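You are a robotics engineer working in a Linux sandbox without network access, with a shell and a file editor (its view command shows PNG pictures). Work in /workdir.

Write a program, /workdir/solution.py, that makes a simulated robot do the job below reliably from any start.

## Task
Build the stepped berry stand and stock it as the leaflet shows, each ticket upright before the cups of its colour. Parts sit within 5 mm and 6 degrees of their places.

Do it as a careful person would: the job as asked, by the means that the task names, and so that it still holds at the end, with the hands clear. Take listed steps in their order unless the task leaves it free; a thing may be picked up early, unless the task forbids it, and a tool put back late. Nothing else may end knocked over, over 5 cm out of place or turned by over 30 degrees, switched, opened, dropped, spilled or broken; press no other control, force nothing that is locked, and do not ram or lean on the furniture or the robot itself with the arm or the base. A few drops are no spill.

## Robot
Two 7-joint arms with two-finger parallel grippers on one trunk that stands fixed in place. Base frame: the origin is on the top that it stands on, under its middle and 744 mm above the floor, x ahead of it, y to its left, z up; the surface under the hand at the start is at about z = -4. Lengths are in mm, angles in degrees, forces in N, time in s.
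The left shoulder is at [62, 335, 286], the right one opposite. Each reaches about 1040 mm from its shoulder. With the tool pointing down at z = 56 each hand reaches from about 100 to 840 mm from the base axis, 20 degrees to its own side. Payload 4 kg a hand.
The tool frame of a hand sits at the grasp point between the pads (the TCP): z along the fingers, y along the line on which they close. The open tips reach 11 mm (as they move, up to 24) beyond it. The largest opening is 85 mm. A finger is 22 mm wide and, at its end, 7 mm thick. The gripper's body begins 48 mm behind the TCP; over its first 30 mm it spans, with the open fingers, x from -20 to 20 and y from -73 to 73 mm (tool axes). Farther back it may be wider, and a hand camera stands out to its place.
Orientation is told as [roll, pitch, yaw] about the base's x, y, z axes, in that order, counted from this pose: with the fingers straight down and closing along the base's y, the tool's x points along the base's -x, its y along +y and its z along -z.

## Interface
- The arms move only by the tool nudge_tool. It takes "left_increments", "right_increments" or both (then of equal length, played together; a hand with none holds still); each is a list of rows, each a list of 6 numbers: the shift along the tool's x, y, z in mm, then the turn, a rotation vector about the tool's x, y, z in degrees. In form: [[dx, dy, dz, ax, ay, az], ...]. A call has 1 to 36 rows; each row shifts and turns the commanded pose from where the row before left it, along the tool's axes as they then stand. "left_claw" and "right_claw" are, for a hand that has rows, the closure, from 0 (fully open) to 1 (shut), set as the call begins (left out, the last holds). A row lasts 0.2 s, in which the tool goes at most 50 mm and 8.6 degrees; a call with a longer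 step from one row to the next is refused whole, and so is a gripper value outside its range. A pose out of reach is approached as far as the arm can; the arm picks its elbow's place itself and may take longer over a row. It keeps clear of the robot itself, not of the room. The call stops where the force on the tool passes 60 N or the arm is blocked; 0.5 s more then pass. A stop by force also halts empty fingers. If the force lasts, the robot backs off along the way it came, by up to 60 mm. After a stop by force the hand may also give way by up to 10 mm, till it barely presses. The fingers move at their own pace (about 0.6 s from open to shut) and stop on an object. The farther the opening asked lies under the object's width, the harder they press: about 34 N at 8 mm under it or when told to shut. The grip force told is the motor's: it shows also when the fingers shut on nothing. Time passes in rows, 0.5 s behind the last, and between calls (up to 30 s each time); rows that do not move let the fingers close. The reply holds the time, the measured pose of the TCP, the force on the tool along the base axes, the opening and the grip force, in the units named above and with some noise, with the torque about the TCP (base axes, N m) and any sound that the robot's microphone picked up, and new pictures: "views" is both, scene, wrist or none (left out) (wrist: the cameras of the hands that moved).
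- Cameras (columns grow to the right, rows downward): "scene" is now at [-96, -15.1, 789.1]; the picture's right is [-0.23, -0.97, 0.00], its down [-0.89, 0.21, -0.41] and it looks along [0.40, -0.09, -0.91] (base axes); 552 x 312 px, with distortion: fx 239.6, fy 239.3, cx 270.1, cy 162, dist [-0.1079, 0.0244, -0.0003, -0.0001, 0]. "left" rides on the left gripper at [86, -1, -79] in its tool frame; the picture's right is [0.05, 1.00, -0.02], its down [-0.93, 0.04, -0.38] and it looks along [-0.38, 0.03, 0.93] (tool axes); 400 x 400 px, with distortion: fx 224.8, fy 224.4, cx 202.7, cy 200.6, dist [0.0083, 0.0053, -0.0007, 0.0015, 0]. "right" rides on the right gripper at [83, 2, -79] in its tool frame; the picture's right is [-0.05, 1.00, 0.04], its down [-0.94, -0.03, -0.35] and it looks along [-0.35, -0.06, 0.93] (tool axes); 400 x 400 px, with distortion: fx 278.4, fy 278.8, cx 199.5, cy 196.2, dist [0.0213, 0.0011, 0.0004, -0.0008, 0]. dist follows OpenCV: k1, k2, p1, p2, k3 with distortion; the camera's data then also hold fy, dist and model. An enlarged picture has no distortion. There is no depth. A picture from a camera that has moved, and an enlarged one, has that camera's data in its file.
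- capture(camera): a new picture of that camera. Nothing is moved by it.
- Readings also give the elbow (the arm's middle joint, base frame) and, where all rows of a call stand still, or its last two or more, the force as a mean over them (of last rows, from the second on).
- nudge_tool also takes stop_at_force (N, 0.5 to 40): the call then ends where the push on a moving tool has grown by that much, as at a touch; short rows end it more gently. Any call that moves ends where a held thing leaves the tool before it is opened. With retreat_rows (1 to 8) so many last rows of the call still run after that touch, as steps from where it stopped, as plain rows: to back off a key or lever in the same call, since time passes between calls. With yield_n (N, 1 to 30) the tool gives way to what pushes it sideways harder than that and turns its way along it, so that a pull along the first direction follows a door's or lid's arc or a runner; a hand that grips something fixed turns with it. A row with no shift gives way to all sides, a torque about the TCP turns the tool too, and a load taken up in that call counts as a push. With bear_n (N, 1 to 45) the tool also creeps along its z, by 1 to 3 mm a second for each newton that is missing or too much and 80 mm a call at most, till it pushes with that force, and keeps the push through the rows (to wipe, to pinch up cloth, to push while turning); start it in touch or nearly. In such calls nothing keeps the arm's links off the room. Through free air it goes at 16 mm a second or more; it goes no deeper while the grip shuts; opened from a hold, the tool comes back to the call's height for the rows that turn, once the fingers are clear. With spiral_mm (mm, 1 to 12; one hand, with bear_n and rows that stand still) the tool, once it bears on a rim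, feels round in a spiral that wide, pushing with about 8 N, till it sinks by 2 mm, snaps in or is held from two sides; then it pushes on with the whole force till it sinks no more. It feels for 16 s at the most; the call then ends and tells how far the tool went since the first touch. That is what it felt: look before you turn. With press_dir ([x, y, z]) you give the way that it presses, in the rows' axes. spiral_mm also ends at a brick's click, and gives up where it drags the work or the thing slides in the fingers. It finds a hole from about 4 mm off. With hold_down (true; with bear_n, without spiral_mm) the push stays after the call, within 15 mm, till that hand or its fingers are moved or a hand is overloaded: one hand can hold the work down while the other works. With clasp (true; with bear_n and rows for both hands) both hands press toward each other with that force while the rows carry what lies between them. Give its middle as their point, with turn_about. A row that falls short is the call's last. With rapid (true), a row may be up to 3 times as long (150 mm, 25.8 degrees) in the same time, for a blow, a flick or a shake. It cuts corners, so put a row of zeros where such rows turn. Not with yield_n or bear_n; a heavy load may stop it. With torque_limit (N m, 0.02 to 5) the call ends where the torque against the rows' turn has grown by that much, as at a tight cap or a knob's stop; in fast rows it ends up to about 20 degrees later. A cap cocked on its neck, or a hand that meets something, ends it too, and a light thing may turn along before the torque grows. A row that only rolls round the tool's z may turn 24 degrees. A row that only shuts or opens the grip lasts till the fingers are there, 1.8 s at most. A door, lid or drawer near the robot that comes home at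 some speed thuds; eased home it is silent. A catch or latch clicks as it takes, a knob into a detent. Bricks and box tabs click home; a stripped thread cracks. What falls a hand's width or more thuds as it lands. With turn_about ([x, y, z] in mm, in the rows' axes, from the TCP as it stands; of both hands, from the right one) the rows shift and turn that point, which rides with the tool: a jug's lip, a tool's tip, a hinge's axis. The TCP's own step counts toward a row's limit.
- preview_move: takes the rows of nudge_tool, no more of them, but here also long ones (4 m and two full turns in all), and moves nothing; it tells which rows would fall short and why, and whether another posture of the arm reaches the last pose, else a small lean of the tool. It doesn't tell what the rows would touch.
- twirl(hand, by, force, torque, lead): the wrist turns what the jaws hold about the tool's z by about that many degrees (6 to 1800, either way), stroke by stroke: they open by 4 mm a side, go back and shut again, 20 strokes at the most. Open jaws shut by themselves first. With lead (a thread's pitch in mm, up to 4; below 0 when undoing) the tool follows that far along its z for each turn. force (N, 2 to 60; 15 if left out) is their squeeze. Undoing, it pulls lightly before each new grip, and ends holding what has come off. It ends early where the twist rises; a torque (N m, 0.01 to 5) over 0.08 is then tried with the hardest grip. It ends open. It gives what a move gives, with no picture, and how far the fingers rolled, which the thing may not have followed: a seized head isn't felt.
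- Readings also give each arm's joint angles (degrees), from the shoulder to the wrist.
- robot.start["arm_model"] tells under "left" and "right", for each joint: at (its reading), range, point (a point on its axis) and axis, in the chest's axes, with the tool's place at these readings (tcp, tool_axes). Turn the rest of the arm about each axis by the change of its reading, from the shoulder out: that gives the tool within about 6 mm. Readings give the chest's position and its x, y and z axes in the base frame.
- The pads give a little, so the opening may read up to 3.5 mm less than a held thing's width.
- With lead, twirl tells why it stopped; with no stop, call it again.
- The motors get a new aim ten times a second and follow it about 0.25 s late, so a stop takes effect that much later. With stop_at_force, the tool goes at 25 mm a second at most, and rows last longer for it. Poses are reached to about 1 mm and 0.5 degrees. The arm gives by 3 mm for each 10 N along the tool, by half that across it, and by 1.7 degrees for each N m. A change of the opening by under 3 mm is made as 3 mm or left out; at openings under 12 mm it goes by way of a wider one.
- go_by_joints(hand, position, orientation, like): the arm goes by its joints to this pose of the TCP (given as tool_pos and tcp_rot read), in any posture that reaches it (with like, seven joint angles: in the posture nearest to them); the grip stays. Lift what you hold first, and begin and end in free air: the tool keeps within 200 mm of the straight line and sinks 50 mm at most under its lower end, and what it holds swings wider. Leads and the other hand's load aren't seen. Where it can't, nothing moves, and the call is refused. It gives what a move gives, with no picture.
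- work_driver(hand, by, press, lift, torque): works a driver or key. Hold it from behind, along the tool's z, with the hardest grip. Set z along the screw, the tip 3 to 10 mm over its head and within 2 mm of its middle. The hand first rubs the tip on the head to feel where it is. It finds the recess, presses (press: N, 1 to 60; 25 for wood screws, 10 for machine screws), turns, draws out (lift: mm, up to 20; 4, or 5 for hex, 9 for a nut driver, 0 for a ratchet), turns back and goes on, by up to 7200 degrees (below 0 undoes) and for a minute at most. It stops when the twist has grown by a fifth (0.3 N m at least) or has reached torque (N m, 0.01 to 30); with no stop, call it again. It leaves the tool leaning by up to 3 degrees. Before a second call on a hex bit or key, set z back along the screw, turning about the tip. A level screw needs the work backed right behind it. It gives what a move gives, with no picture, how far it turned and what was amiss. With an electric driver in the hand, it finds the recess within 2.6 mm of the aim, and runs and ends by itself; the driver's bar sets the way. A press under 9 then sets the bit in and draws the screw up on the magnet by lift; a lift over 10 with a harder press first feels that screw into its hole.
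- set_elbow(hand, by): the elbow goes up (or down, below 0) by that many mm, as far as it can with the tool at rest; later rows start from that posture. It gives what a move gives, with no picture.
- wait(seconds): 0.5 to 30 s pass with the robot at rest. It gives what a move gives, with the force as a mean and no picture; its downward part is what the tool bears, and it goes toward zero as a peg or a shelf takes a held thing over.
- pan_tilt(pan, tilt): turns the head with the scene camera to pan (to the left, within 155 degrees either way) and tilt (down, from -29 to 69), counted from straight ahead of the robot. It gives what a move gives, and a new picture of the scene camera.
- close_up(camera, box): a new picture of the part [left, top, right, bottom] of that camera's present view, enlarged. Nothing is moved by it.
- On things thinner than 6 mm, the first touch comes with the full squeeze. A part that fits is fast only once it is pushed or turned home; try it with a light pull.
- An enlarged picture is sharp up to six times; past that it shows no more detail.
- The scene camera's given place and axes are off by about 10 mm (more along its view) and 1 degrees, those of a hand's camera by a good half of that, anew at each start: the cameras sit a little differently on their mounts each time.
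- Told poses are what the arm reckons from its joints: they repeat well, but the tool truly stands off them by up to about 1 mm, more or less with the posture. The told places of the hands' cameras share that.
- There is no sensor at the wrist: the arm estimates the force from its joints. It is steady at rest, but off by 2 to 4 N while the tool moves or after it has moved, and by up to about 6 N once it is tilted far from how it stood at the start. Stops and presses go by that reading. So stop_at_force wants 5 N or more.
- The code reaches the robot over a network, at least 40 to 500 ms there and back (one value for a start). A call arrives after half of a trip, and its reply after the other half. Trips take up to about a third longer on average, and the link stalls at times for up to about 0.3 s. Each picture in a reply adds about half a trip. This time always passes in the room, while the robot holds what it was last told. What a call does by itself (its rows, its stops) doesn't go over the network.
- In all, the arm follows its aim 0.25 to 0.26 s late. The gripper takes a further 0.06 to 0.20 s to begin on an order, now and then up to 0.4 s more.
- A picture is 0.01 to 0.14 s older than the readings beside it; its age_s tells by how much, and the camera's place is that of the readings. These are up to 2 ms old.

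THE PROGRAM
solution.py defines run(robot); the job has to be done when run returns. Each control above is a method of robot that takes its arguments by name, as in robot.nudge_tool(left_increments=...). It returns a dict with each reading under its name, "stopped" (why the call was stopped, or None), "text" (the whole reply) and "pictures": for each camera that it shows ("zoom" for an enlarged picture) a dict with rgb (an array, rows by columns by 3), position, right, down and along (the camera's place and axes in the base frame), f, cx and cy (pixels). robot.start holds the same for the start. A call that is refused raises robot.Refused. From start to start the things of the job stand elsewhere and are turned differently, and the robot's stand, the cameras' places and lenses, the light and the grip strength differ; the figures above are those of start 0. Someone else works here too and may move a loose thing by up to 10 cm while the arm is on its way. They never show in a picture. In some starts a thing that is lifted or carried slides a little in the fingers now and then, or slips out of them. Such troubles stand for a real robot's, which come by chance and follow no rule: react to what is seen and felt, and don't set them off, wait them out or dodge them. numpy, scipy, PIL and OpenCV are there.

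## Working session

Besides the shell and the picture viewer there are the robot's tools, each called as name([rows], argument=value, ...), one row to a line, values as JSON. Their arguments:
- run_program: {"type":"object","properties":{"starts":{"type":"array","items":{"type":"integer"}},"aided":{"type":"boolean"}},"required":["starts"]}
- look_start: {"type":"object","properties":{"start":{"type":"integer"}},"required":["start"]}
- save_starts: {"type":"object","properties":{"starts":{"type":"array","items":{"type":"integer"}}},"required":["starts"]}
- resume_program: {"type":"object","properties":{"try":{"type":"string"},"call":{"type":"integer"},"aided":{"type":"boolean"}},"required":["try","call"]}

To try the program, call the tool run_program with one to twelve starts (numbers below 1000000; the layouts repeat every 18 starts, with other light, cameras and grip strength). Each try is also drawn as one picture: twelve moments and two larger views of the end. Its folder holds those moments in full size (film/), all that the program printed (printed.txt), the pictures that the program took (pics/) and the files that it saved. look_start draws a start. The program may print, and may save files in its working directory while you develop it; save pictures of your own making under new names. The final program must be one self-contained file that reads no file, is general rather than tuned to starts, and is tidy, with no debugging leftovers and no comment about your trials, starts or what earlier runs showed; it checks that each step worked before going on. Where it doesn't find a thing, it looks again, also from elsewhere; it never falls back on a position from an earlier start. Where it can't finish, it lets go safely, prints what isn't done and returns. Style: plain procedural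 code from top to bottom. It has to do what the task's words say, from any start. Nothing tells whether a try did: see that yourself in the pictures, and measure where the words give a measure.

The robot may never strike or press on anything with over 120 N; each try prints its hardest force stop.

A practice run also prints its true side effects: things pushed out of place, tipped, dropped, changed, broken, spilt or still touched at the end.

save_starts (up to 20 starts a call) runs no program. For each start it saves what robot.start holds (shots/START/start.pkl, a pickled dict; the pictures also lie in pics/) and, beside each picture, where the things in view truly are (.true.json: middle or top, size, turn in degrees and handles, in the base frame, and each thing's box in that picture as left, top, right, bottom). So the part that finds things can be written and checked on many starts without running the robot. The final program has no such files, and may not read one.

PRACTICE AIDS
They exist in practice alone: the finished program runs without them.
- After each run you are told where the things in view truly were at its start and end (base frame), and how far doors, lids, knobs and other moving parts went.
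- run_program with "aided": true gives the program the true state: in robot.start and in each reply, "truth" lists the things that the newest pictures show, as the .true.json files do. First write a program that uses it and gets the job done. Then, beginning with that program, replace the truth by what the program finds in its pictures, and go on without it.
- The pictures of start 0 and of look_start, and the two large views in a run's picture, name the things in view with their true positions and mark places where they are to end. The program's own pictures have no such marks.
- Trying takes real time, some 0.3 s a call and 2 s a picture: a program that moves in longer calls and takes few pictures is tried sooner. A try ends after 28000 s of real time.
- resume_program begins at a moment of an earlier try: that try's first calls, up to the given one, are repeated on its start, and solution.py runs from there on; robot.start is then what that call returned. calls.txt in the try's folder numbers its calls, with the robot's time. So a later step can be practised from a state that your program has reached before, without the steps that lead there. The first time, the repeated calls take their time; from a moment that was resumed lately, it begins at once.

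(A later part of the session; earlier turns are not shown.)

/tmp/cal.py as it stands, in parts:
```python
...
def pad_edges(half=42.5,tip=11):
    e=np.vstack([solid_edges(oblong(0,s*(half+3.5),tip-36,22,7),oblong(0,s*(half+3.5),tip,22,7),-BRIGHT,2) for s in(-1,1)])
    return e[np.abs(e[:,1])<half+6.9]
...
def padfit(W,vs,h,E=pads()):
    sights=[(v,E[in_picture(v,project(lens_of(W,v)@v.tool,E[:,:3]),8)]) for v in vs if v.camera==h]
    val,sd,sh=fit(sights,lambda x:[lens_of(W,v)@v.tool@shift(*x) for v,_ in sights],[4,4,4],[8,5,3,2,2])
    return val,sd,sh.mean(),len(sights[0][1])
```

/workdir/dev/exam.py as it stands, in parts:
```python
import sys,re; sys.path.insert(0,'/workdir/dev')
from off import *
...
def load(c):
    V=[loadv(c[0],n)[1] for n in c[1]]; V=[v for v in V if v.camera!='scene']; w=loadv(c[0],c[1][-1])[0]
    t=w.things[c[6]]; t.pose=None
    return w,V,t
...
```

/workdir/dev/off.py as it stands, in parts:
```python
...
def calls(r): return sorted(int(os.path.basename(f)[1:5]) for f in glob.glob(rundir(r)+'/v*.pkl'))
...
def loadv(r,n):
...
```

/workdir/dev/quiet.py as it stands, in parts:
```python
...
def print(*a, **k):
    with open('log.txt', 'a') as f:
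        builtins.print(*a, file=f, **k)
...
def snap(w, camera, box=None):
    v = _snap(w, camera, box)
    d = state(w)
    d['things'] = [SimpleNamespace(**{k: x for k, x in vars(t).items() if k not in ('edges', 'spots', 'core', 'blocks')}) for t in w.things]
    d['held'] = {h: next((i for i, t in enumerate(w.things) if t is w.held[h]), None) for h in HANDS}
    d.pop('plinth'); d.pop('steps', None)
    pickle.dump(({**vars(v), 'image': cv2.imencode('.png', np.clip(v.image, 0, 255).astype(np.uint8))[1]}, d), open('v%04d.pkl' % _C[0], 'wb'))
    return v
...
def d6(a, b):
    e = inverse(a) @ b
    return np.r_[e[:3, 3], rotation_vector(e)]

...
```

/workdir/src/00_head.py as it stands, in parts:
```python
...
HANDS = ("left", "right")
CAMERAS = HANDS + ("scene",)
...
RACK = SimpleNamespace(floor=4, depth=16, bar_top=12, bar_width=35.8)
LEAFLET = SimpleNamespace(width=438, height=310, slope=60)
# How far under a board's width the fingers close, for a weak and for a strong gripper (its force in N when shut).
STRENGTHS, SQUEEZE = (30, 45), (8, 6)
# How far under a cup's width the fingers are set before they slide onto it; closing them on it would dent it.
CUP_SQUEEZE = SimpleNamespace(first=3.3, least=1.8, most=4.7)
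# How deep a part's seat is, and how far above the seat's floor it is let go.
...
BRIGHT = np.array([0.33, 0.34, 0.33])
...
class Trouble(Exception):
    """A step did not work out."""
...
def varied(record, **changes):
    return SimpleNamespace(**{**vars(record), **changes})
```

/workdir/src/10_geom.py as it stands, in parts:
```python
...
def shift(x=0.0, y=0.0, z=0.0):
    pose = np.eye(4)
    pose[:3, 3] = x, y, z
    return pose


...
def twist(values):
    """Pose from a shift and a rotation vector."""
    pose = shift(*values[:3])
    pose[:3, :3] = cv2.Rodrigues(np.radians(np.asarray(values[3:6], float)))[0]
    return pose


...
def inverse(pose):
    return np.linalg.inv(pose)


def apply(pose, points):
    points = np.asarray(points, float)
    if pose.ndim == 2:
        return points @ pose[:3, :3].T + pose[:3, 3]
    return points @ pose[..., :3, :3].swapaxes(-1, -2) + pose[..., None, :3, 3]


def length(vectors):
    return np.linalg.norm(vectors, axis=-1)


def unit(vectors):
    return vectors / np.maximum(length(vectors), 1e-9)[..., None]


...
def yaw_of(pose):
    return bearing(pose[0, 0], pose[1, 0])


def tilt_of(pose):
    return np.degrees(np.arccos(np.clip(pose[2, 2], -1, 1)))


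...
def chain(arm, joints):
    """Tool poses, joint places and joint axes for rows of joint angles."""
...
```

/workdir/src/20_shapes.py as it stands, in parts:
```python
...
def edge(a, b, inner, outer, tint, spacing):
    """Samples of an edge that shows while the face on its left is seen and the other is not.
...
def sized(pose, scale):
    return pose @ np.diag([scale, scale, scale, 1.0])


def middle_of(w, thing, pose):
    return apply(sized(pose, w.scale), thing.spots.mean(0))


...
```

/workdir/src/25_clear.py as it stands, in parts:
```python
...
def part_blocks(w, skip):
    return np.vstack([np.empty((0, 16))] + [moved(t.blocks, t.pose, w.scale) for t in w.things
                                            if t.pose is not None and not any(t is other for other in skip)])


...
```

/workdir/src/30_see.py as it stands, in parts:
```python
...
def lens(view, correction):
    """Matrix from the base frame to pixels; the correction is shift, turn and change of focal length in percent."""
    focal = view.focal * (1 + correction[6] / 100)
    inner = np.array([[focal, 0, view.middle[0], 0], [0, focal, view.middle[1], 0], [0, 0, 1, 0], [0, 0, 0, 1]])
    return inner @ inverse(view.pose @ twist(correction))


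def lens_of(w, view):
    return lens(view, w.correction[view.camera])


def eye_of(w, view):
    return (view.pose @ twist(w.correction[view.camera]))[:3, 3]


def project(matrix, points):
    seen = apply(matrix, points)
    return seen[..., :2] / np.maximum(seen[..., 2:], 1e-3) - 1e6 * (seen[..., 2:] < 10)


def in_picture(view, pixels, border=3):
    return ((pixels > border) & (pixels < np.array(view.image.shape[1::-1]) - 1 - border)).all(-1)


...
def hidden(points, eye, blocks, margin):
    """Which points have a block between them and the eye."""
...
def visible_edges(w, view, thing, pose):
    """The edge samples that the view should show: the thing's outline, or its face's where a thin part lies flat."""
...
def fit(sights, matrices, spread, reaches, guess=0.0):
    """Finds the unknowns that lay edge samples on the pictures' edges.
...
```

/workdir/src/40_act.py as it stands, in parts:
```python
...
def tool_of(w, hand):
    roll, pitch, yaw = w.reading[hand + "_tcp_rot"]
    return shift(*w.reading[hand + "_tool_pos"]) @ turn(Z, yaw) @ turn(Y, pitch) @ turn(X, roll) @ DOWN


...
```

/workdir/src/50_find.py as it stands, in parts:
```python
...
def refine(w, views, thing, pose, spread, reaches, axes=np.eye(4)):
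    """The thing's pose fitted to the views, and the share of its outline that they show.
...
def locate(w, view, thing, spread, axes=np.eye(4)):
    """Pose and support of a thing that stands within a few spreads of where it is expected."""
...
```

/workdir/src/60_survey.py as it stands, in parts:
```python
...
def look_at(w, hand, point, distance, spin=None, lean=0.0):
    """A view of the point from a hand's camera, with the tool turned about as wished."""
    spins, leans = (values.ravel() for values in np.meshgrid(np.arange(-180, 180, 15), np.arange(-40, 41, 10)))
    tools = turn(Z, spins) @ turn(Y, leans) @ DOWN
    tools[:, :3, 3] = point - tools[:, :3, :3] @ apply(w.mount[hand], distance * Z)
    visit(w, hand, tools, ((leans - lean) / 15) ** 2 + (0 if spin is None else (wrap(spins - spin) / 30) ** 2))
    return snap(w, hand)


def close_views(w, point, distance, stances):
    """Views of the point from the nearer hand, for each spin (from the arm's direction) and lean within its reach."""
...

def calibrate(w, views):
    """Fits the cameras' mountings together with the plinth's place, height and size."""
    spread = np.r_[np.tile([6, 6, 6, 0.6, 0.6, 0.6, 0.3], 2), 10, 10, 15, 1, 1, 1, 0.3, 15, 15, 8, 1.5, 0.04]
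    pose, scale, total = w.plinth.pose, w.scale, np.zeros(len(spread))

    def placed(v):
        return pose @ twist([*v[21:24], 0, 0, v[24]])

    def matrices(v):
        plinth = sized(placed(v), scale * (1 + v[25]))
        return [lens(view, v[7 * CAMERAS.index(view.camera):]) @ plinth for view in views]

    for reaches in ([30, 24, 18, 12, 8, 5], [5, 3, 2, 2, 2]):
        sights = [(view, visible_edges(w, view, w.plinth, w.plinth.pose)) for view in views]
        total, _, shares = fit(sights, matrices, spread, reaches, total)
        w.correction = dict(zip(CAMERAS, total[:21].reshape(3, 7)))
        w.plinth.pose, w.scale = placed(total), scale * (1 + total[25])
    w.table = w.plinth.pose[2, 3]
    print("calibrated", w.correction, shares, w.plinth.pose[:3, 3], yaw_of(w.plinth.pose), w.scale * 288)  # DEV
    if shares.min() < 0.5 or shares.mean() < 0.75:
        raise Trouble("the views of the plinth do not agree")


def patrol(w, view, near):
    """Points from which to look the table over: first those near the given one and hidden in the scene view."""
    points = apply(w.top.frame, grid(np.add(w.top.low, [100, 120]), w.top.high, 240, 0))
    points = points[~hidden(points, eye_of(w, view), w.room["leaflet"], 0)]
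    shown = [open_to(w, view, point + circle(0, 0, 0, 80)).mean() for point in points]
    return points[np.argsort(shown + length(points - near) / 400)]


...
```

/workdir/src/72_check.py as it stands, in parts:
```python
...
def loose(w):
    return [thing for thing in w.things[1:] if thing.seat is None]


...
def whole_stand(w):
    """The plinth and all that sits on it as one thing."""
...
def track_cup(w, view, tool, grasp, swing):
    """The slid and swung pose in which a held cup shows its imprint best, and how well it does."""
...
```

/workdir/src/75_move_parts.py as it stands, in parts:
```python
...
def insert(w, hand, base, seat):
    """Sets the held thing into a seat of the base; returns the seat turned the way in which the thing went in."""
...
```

View /workdir/pics/a.png

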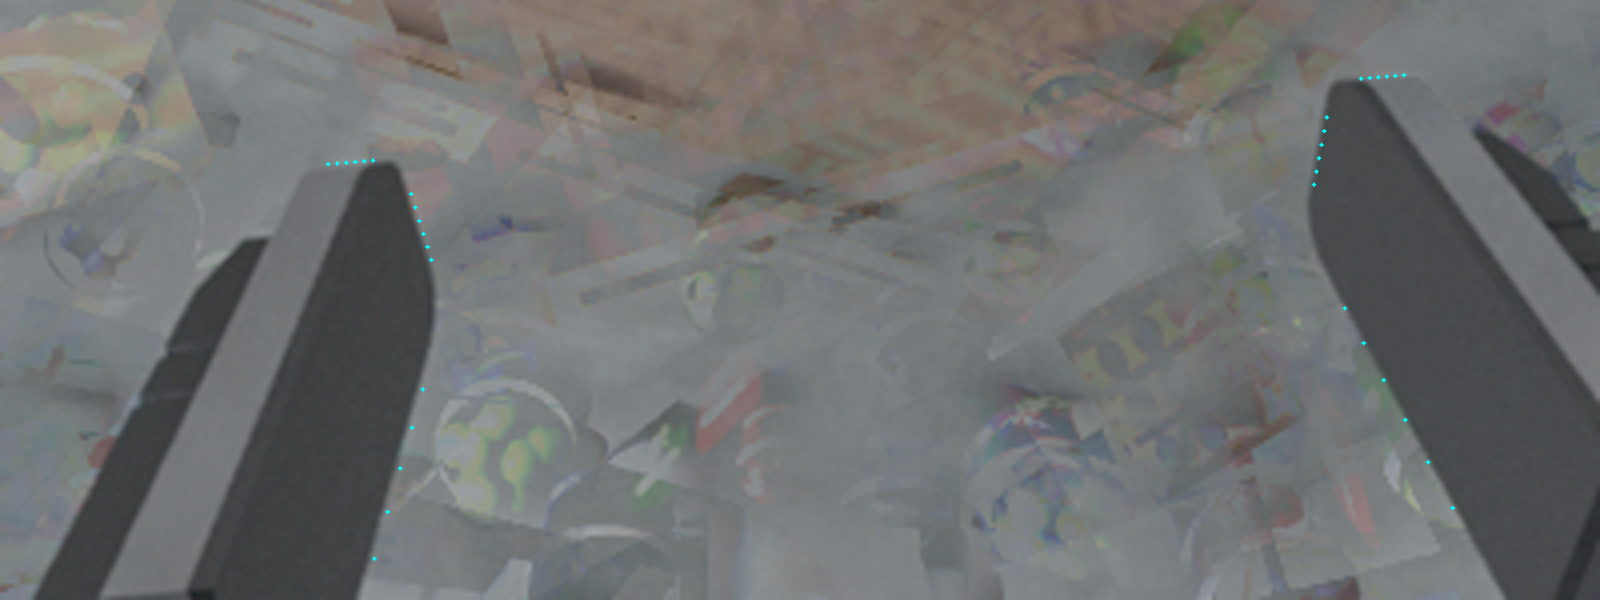

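```bash
cd /workdir && cat >> /tmp/cal.py <<'E'
def pads2(half=42.5,tip=10.9,side=10.7,d=1.3):
    rows=[]
    for s in(-1,1):
        for a,b in (([-side,half,-20],[-side,half,tip-5]),([-side+5,half,tip],[side-5,half,tip]),([side-d+.3,half-.3,tip-d-.3],[side-d+.3,half+1,tip-d-.3])):
            a,b=np.array([a,b])[::-s]*[1,s,1]
            rows.append(edge(a,b,Z,Z,-BRIGHT,length(b-a)/8))
    return np.vstack(rows)
def cal(W,views,arm,pad,joint=0,E=pads2()):
    w=varied(W,plinth=varied(W.plinth)); w.things=[w.plinth]
    spread=np.r_[np.tile([6,6,6,.6,.6,.6,.3],2),15,15,8,1.5,.04,np.tile(np.r_[3*[arm],3*[arm/9]]+1e-4,2),[joint]*14*(joint>0)]
    pose,scale=w.plinth.pose,w.scale; total=np.zeros(len(spread)); total[:14]=np.r_[w.correction['left'],w.correction['right']]
    placed=lambda v:pose@twist([*v[14:17],0,0,v[17]])
    def matrices(v):
        out=[]
        for view in views:
            i=HANDS.index(view.camera); J=np.eye(4)
            if joint:
                t=chain(w.arms[view.camera],[view.joints,view.joints+v[31+7*i:38+7*i]])[0]; J=t[0]@inverse(t[1])
            out.append(lens(view,v[7*i:])@J@sized(placed(v)@twist(v[19+6*i:]),scale*(1+v[18])))
        return out+[lens(view,v[7*HANDS.index(view.camera):])@view.tool for view in views if pad]
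    for reaches in ([8,5],[5,3,2,2,2]):
        sights=[(v,visible_edges(w,v,w.plinth,w.plinth.pose)) for v in views]+[(v,E[in_picture(v,project(lens_of(w,v)@v.tool,E[:,:3]),5)]) for v in views if pad]
        total,_,shares=fit(sights,matrices,spread,reaches,total)
        w.correction={**w.correction,**dict(zip(HANDS,total[:14].reshape(2,7)))}
        w.plinth.pose,w.scale=placed(total),scale*(1+total[18])
    w.table=w.plinth.pose[2,3]; w.shares=shares; w.total=total
    return w
E
cat > /tmp/a.py <<'E'
import sys; sys.path.insert(0,'/tmp')
from cal import *
from multiprocessing import Pool
D=pickle.load(open('/tmp/calset.pkl','rb'))
V=[(0,0,0),(.7,0,0),(0,1,0),(.7,1,0),(0,1,.06)]
def one(i):
    r,W,vs=D[i]; return r,[cal(W,vs,*v) for v in V]
with Pool(2) as p: R=p.map(one,range(len(D)))
pickle.dump(R,open('/tmp/calres.pkl','wb'))
for r,ws in R: print(r,int(r.split('start')[1])%18,*['| %.2f %.1f %.1f'%(w.shares[:14].min() if len(w.shares)%14==0 else w.shares[:12].min(),w.scale*288,w.table) for w in ws])
E
OMP_NUM_THREADS=1 timeout 570 python3 -W ignore /tmp/a.py | sort -k2n
```

```text
035_start72 0 | 0.90 294.9 -3.9 | 0.90 294.8 -4.0 | 0.90 294.7 -4.0 | 0.90 294.7 -4.1 | 0.90 294.6 -4.0
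020_start1 1 | 0.92 287.3 -6.5 | 0.92 287.4 -6.6 | 0.92 287.2 -6.6 | 0.92 287.3 -6.7 | 0.92 287.2 -6.6
043_start73 1 | 0.93 273.2 -9.4 | 0.93 273.2 -9.3 | 0.93 273.4 -9.1 | 0.93 273.3 -9.0 | 0.93 273.4 -8.8
021_start2 2 | 0.83 291.2 -10.2 | 0.94 291.1 -10.1 | 0.87 291.2 -9.8 | 0.94 291.2 -9.9 | 0.94 290.9 -9.5
035_start74 2 | 0.94 290.6 -9.0 | 0.94 290.7 -9.1 | 0.94 290.6 -9.3 | 0.94 290.5 -9.4 | 0.94 290.6 -9.5
057_start110 2 | 0.90 291.0 -9.6 | 0.94 291.0 -9.7 | 0.91 290.9 -9.7 | 0.94 290.9 -9.8 | 0.94 290.8 -9.9
020_start3 3 | 0.94 309.9 -4.4 | 0.94 309.8 -4.2 | 0.94 309.3 -4.5 | 0.94 309.3 -4.4 | 0.94 309.3 -4.4
043_start75 3 | 0.94 310.1 -4.9 | 0.94 310.1 -4.8 | 0.94 309.8 -4.8 | 0.94 309.8 -4.7 | 0.94 309.7 -4.6
065_start1011 3 | 0.93 310.0 -5.4 | 0.93 309.9 -5.4 | 0.93 310.4 -5.1 | 0.94 310.4 -5.2 | 0.94 310.3 -5.3
023_start4 4 | 0.94 302.5 -7.9 | 0.96 302.4 -7.8 | 0.94 302.2 -8.1 | 0.96 302.1 -8.1 | 0.96 302.5 -8.5
023_start5 5 | 0.93 270.6 -0.4 | 0.93 270.5 -0.0 | 0.93 270.4 -0.3 | 0.93 270.3 -0.1 | 0.93 270.4 -0.1
068_start2003 5 | 0.94 270.6 -0.5 | 0.94 270.6 0.0 | 0.94 270.6 -0.2 | 0.94 270.5 0.1 | 0.94 270.7 0.1
043_start78 6 | 0.93 282.9 -3.3 | 0.93 282.8 -3.1 | 0.93 282.8 -3.3 | 0.93 282.7 -3.1 | 0.93 282.7 -3.2
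057_start114 6 | 0.92 282.7 -2.9 | 0.91 282.7 -3.0 | 0.93 282.7 -3.1 | 0.91 282.6 -3.1 | 0.91 282.5 -2.8
021_start7 7 | 0.95 311.3 -9.9 | 0.95 311.4 -10.0 | 0.95 311.5 -9.9 | 0.95 311.5 -10.0 | 0.95 311.1 -9.8
043_start79 7 | 0.95 311.1 -9.3 | 0.97 311.0 -9.1 | 0.95 310.8 -9.7 | 0.96 310.8 -9.5 | 0.95 311.3 -10.1
057_start115 7 | 0.95 310.8 -9.5 | 0.95 310.8 -9.4 | 0.95 310.9 -9.6 | 0.95 311.0 -9.5 | 0.94 311.1 -9.6
023_start8 8 | 0.90 267.9 -2.3 | 0.90 267.9 -2.4 | 0.90 267.9 -2.3 | 0.90 267.9 -2.4 | 0.90 267.8 -2.4
021_start9 9 | 0.93 290.2 -2.1 | 0.93 290.1 -2.1 | 0.93 289.9 -2.2 | 0.93 289.9 -2.2 | 0.91 290.0 -2.4
043_start81 9 | 0.94 290.1 -2.3 | 0.94 290.2 -2.6 | 0.94 290.4 -2.5 | 0.94 290.5 -2.5 | 0.94 290.3 -2.2
057_start117 9 | 0.93 290.1 -3.0 | 0.94 290.1 -2.8 | 0.90 290.1 -2.8 | 0.86 290.1 -2.7 | 0.87 290.1 -2.6
068_start2007 9 | 0.93 290.4 -2.9 | 0.93 290.3 -3.0 | 0.93 290.6 -2.8 | 0.93 290.5 -2.8 | 0.93 290.3 -2.8
021_start10 10 | 0.92 298.7 -1.7 | 0.92 298.6 -1.6 | 0.92 298.8 -1.6 | 0.92 298.8 -1.5 | 0.92 298.7 -1.6
043_start82 10 | 0.95 298.3 -1.3 | 0.95 298.4 -1.6 | 0.95 298.2 -1.2 | 0.95 298.2 -1.4 | 0.95 298.2 -1.5
050_start100 10 | 0.93 298.1 -0.5 | 0.93 298.2 -0.5 | 0.93 298.2 -1.2 | 0.93 298.1 -1.1 | 0.93 298.4 -1.4
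020_start11 11 | 0.91 279.8 -1.3 | 0.92 279.6 -0.6 | 0.91 279.7 -1.0 | 0.92 279.6 -0.6 | 0.92 279.8 -0.7
050_start101 11 | 0.89 279.9 -0.6 | 0.89 280.3 -0.9 | 0.89 280.4 -0.5 | 0.89 280.5 -0.7 | 0.89 280.1 -0.4
057_start119 11 | 0.88 280.1 -1.4 | 0.88 280.1 -1.2 | 0.89 280.4 -1.1 | 0.88 280.3 -0.9 | 0.89 280.1 -0.8
020_start12 12 | 0.92 287.3 -6.5 | 0.92 287.4 -6.6 | 0.92 287.2 -6.6 | 0.92 287.3 -6.7 | 0.92 287.2 -6.6
050_start102 12 | 0.92 286.9 -6.9 | 0.93 287.1 -7.0 | 0.92 287.4 -6.7 | 0.93 287.5 -6.7 | 0.93 287.4 -6.6
057_start120 12 | 0.91 288.1 -7.4 | 0.94 288.0 -6.9 | 0.91 287.9 -7.4 | 0.95 287.6 -6.9 | 0.96 287.4 -6.7
023_start13 13 | 0.92 279.3 -5.3 | 0.92 279.3 -5.2 | 0.92 279.3 -5.4 | 0.92 279.3 -5.4 | 0.92 279.3 -5.4
050_start103 13 | 0.90 279.9 -5.1 | 0.90 279.9 -5.3 | 0.91 279.2 -5.4 | 0.91 279.2 -5.4 | 0.91 279.1 -5.4
068_start123457 13 | 0.63 279.1 -5.6 | 0.92 279.7 -6.0 | 0.60 279.7 -5.5 | 0.79 279.9 -5.8 | 0.93 279.5 -5.1
023_start14 14 | 0.93 284.5 -0.6 | 0.93 284.4 -0.7 | 0.93 284.4 -0.3 | 0.94 284.5 -0.4 | 0.94 284.3 -0.4
050_start104 14 | 0.95 284.0 0.2 | 0.95 284.0 -0.3 | 0.95 283.9 -0.1 | 0.95 284.0 -0.2 | 0.94 283.9 0.3
023_start15 15 | 0.97 312.1 -6.0 | 0.97 312.2 -6.1 | 0.97 312.4 -5.8 | 0.97 312.5 -5.9 | 0.97 312.5 -5.7
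021_start16 16 | 0.91 277.8 -2.4 | 0.94 277.8 -2.6 | 0.89 277.8 -2.4 | 0.93 277.9 -2.5 | 0.93 277.7 -2.4
057_start124 16 | 0.94 277.7 -2.7 | 0.94 277.7 -2.9 | 0.94 278.0 -2.7 | 0.94 278.0 -2.8 | 0.94 278.0 -2.9
021_start17 17 | 0.93 308.3 -3.7 | 0.93 308.2 -3.6 | 0.93 308.2 -3.6 | 0.93 308.2 -3.5 | 0.93 308.2 -3.5
057_start125 17 | 0.86 308.0 -3.8 | 0.86 307.9 -3.8 | 0.85 308.4 -3.8 | 0.85 308.4 -3.7 | 0.86 308.6 -3.8
```

```bash
cd /workdir && cat > /tmp/a.py <<'E'
import sys; sys.path.insert(0,'/tmp')
from cal import *
from multiprocessing import Pool
D=pickle.load(open('/tmp/calset.pkl','rb')); R=pickle.load(open('/tmp/calres.pkl','rb'))
def one(i):
    r,ws=R[i]; vs=D[i][2]; prev=None
    st={h:[] for h in HANDS}; cu={h:[] for h in HANDS}
    pad={h:np.array([padfit(k,vs,h,pads2())[0] for k in ws]) for h in HANDS}
    for n in calls(r) if r>'035' else ():
        w,v=loadv(r,n)
        if v.camera=='scene': continue
        v.maps={}; h=v.camera; t=w.held[h]
        if t and t.kind=='cup' and prev and not prev[0].held[h] and prev[1].camera==h and len(cu[h])<6:
            pw,pv=prev; c=pw.things[[x is t for x in w.things].index(True)]
            if c.pose is not None and tilt_of(c.pose)<5 and c.pose[2,3]<10:
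                row=[]
                for k in ws:
                    q=varied(pw,correction=k.correction,scale=k.scale,table=k.table); p=shift(*c.pose[:2,3],k.table)
                    p0,s0=refine(q,[pv],c,p,[3,3,.3,.1,.1,1],[6,4,3,2,2]); p1=p0
                    for _ in range(3): p1,s1=refine(q,[pv],c,p1,[5,5,5,.1,.1,1],[4,3,2,2])
                    x=tool_of(pw,h)[:3,0].copy(); x[2]=0; x=unit(x)
                    row.append((p1[2,3]-k.table,(p1-p0)[:3,3]@x,s0))
                cu[h].append(row)
        if t and t.kind=='cup' and len(st[h])<5 and length(t.pose[:2,3]-w.plinth.pose[:2,3])<125 and prev[0].held[h] and length(prev[0].held[h].pose[:2,3]-t.pose[:2,3])<8 and 30<prev[0].held[h].pose[2,3]-t.pose[2,3]:
            row=[];S=whole_stand(w)
            for k in ws:
                q=varied(w,correction=k.correction,scale=k.scale,table=k.table,things=loose(w))
                p,s=refine(q,[v],S,w.plinth.pose,[4,4,4,.15,.15,.5],[8,5,3,2,2]); row.append((p[2,3]-k.table,s))
            if s>.5: st[h].append(row)
        prev=w,v
    return r,pad,cu,st
with Pool(2) as p: O=p.map(one,range(len(R)),1)
P=np.array([o[1][h] for o in O for h in HANDS]); print('pad mean',P.mean(0),'sd',P.std(0),'max',np.abs(P).max(0),sep='\n')
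C=np.array([np.mean(o[2][h],0) for o in O for h in HANDS if o[2][h]]); print('cup dz dx sup',np.c_[C.mean(0),C.std(0),np.abs(C).max(0)],sep='\n')
T=np.array([np.mean(o[3][h],0) for o in O for h in HANDS if o[3][h]]); print('stand dz sup',np.c_[T.mean(0),T.std(0),np.abs(T).max(0)],sep='\n')
o=[o for o in O if '123457' in o[0]][0]; print(np.c_[o[1]['right'],np.mean(o[2]['right'],0),np.mean(o[3]['right'],0)])
E
OMP_NUM_THREADS=1 timeout 570 python3 -W ignore /tmp/a.py
```

```text
pad mean
[[-0.02  0.14  0.  ]
 [ 0.02  0.1   0.02]
 [-0.01  0.01  0.01]
 [-0.    0.01  0.  ]
 [-0.01  0.01  0.  ]]
sd
[[0.44 0.37 0.55]
 [0.34 0.32 0.63]
 [0.07 0.03 0.08]
 [0.07 0.02 0.08]
 [0.06 0.02 0.07]]
max
[[2.01 1.27 1.59]
 [0.89 0.87 2.06]
 [0.25 0.06 0.23]
 [0.3  0.06 0.34]
 [0.15 0.05 0.18]]
cup dz dx sup
[[-0.45 -0.31  0.76  1.13  0.88  0.07  3.12  2.89  0.93]
 [-0.49 -0.4   0.76  1.11  0.84  0.07  3.35  3.09  0.94]
 [-0.45 -0.35  0.76  1.05  0.79  0.06  3.08  3.06  0.95]
 [-0.46 -0.36  0.76  1.07  0.8   0.06  3.15  2.95  0.95]
 [-0.49 -0.38  0.76  1.05  0.77  0.07  3.08  2.81  0.93]]
stand dz sup
[[-0.28  0.78  0.46  0.06  1.43  0.89]
 [-0.34  0.78  0.42  0.05  1.29  0.89]
 [-0.29  0.78  0.33  0.05  0.83  0.89]
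 [-0.32  0.78  0.32  0.06  0.99  0.9 ]
 [-0.34  0.78  0.37  0.06  1.18  0.9 ]]
[[-2.01  0.19  0.4   1.02  1.71  0.72  1.43  0.76]
 [-0.6   0.21  2.06 -0.86 -1.52  0.73 -0.36  0.75]
 [-0.25  0.06  0.2  -0.01  0.01  0.72  0.58  0.74]
 [-0.3   0.04  0.34  0.27  0.46  0.72  0.57  0.74]
 [-0.15  0.04  0.16 -0.28 -0.39  0.7   0.21  0.75]]
```

```bash
cd /workdir && cp -r src dev/src_v2 && cat dev/ed.py && python3 - <<'E'
import sys; sys.path.insert(0,'dev')
import re
def rep(f,a,b):
    s=open(f).read(); assert s.count(a)==1,(f,a); open(f,'w').write(s.replace(a,b))
rep('src/00_head.py','LEAFLET = SimpleNamespace(width=438, height=310, slope=60)\n','LEAFLET = SimpleNamespace(width=438, height=310, slope=60)\n# Stretches of an open finger pad\'s outline, in the tool\'s frame: its far edge, its end and its near corner.\nPAD = (((-10.7, 42.5, -20), (-10.7, 42.5, 5.9)), ((-5.7, 42.5, 10.9), (5.7, 42.5, 10.9)),\n       ((9.7, 42.2, 9.3), (9.7, 43.5, 9.3)))\n')
s=open('src/60_survey.py').read()
a=s.index('def calibrate'); b=s.index('def patrol')
s=s[:a]+'''def pad_edges(w, view):
    """Samples of the open pads' outlines that a hand's view shows."""
    edges = np.vstack([edge(a, b, Z, Z, -BRIGHT, length(b - a) / 8)
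                       for sign in (-1, 1) for a, b in np.array(PAD)[:, ::-sign] * [1, sign, 1]])
    return edges[in_picture(view, project(lens_of(w, view) @ view.tool, edges[:, :3]), 5)]


def calibrate(w, views):
    """Fits the cameras' mountings together with the plinth's place, height and size.

    Each arm may misjudge the plinth's place a little. Its finger pads pin its camera down for work at close range.
    """
    hand = [6, 6, 6, 0.6, 0.6, 0.6, 0.3] + 3 * [0.7] + 3 * [0.1]
    spread = np.r_[hand, hand, 10, 10, 15, 1, 1, 1, 0.3, 6 * [0.01], 15, 15, 8, 1.5, 0.04]
    pose, scale, total = w.plinth.pose, w.scale, np.zeros(len(spread))

    def placed(v):
        return pose @ twist([*v[39:42], 0, 0, v[42]]), scale * (1 + v[43])

    def matrices(v):
        (plinth, size), own = placed(v), dict(zip(CAMERAS, v[:39].reshape(3, 13)))
        return ([lens(view, own[view.camera]) @ sized(plinth @ twist(own[view.camera][7:]), size) for view in views]
                + [lens(view, own[view.camera]) @ view.tool for view, _ in pads])

    for stage, reaches in enumerate(([30, 24, 18, 12, 8, 5], [8, 5], [5, 3, 2, 2, 2])):
        pads = [(view, pad_edges(w, view)) for view in views if stage and view.camera in HANDS]
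        sights = [(view, visible_edges(w, view, w.plinth, w.plinth.pose)) for view in views]
        total, _, shares = fit(sights + pads, matrices, spread, reaches, total)
        w.correction = dict(zip(CAMERAS, total[:39].reshape(3, 13)[:, :7]))
        w.plinth.pose, w.scale = placed(total)
    print("calibrated", w.correction, shares, w.plinth.pose[:3, 3], yaw_of(w.plinth.pose), w.scale * 288)  # DEV
    w.table, shares = w.plinth.pose[2, 3], shares[:len(views)]
    if shares.min() < 0.5 or shares.mean() < 0.75:
        raise Trouble("the views of the plinth do not agree")


'''+s[b:]
s=s.replace("    return snap(w, hand)\n\n\ndef close_views","    return varied(snap(w, hand), tool=tool_of(w, hand))\n\n\ndef close_views")
open('src/60_survey.py','w').write(s)
E
dev/build.sh dev/quiet.py
grep -h -B2 "^  in " runs/0{43,57,61,62,68}_*/log.txt | grep -o "match [0-9.]*" | awk '{printf "%.1f\n",$2}' | sort | uniq -c
cat > /tmp/a.py <<'E'
import sys; sys.path.insert(0,'/workdir/dev')
from off import *
r='068_start123457'
w,v=loadv(r,364); v.maps={}; g=w.grasp['right']; tool=tool_of(w,'right'); c=w.held['right']
def rep(p): return d6(tool,p@inverse(w.hold['right'])),round(tilt_of(p)),middle_of(w,c,p)
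for s in (0,-33,33):
    p,m=track_cup(w,v,tool,g,s); print(s,rep(p),m)
pts,pat=g.imprint; keep=~hidden(apply(c.pose,pts),eye_of(w,v),part_blocks(w,[c]),2); print(keep.mean())
g2=varied(g,imprint=(pts[keep],pat.reshape(len(pts),-1)[keep].ravel()))
for s in (0,-33,33):
    p,m=track_cup(w,v,tool,g2,s); print(s,rep(p),m)
print('true',middle_of(w,c,c.pose)+[7.5,.6,1.7])
axes=shift(*-tool[:3,3])@tool
p,s=locate(w,v,c,[4,.5,4,.3,10,.3],axes); print(rep(p),s)
p,s=refine(w,[v],c,c.pose,[1,.5,1,.3,2,.3],[4,3,2,2],axes); print(rep(p),s)
E
python3 /tmp/a.py; sed -n '/^def locate/,/^def [a-k]/p' src/50_find.py
```

```text
def sub(f,a,b,n=1):
    f='/workdir/src/'+f.replace('.py','')+'.py';s=open(f).read();assert s.count(a)>=1,(f,a);open(f,'w').write(s.replace(a,b) if n==0 else s.replace(a,b,n))
def cut(f,a,b,new):
    f='/workdir/src/'+f.replace('.py','')+'.py';s=open(f).read();i=s.index(a);j=s.index(b,i+1) if b else len(s);open(f,'w').write(s[:i]+new+s[j:])
      6 0.1
     23 0.2
     14 0.3
     32 0.4
     23 0.5
     71 0.6
     75 0.7
     35 0.8
      1 0.9
0 (array([-3.37, -0.  , -3.48, -0.01, 18.  , -0.01]), 18, array([412.59,  34.28, 106.27])) 0.29433227
-33 (array([  1.87,  -0.  ,  -1.72,  -0.  , -23.  ,  -0.01]), 23, array([404.44,  32.52, 106.17])) 0.16050299
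33 (array([-3.37, -0.  , -3.48, -0.01, 18.  , -0.01]), 18, array([412.59,  34.28, 106.27])) 0.29433227
0.7162426614481409
0 (array([-0.83, -0.  , -3.7 , -0.  , -3.5 , -0.01]), 4, array([408.28,  33.35, 106.22])) 0.21644437
-33 (array([  1.85,  -0.  ,  -0.45,  -0.  , -15.  ,  -0.01]), 15, array([405.98,  32.85, 103.62])) 0.14179176
33 (array([-3.35, -0.  , -3.01, -0.01, 19.5 , -0.01]), 19, array([412.88,  34.34, 105.86])) 0.3014395
true [416.    33.99 103.92]
(array([-3.58, -0.1 , -6.28, -0.03, 13.14,  0.02]), 13, array([412.05,  34.25, 108.85])) 0.6595744680851063
(array([-0.11,  0.03, -0.03,  0.01,  0.06, -0.  ]), 0, array([408.45,  33.35, 102.28])) 0.14583333333333334
def locate(w, view, thing, spread, axes=np.eye(4)):
    """Pose and support of a thing that stands within a few spreads of where it is expected."""
    middle = shift(*middle_of(w, thing, thing.pose)) @ axes
    axis = np.argmax(spread[3:])
    angles = np.linspace(-3, 3, 6 * int(np.ceil(spread[3 + axis] / 4)) + 1) * spread[3 + axis]
    turns = middle @ turn(np.eye(3)[axis], angles) @ inverse(middle) @ thing.pose
    steps = [np.arange(-round(1.5 * reach), round(1.5 * reach) + 1) * 2.5 * (reach > 1) for reach in spread[:3]]
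    places = np.unique(np.stack(np.meshgrid(*steps), -1).reshape(-1, 3), axis=0) @ axes[:3, :3].T
    expected = refine(w, [view], thing, thing.pose, spread, [4, 3, 2, 2], axes)
    starts = [thing.pose] + search(w, view, thing, places, turns, 2.5, 3, 0.0)
    best = max((settle(w, [view], thing, start, spread, axes) for start in starts), key=lambda pair: pair[1])
    return best if best[1] > expected[1] + 0.06 else expected


def find_and_size(w, view, thing, low, high, turns):
```

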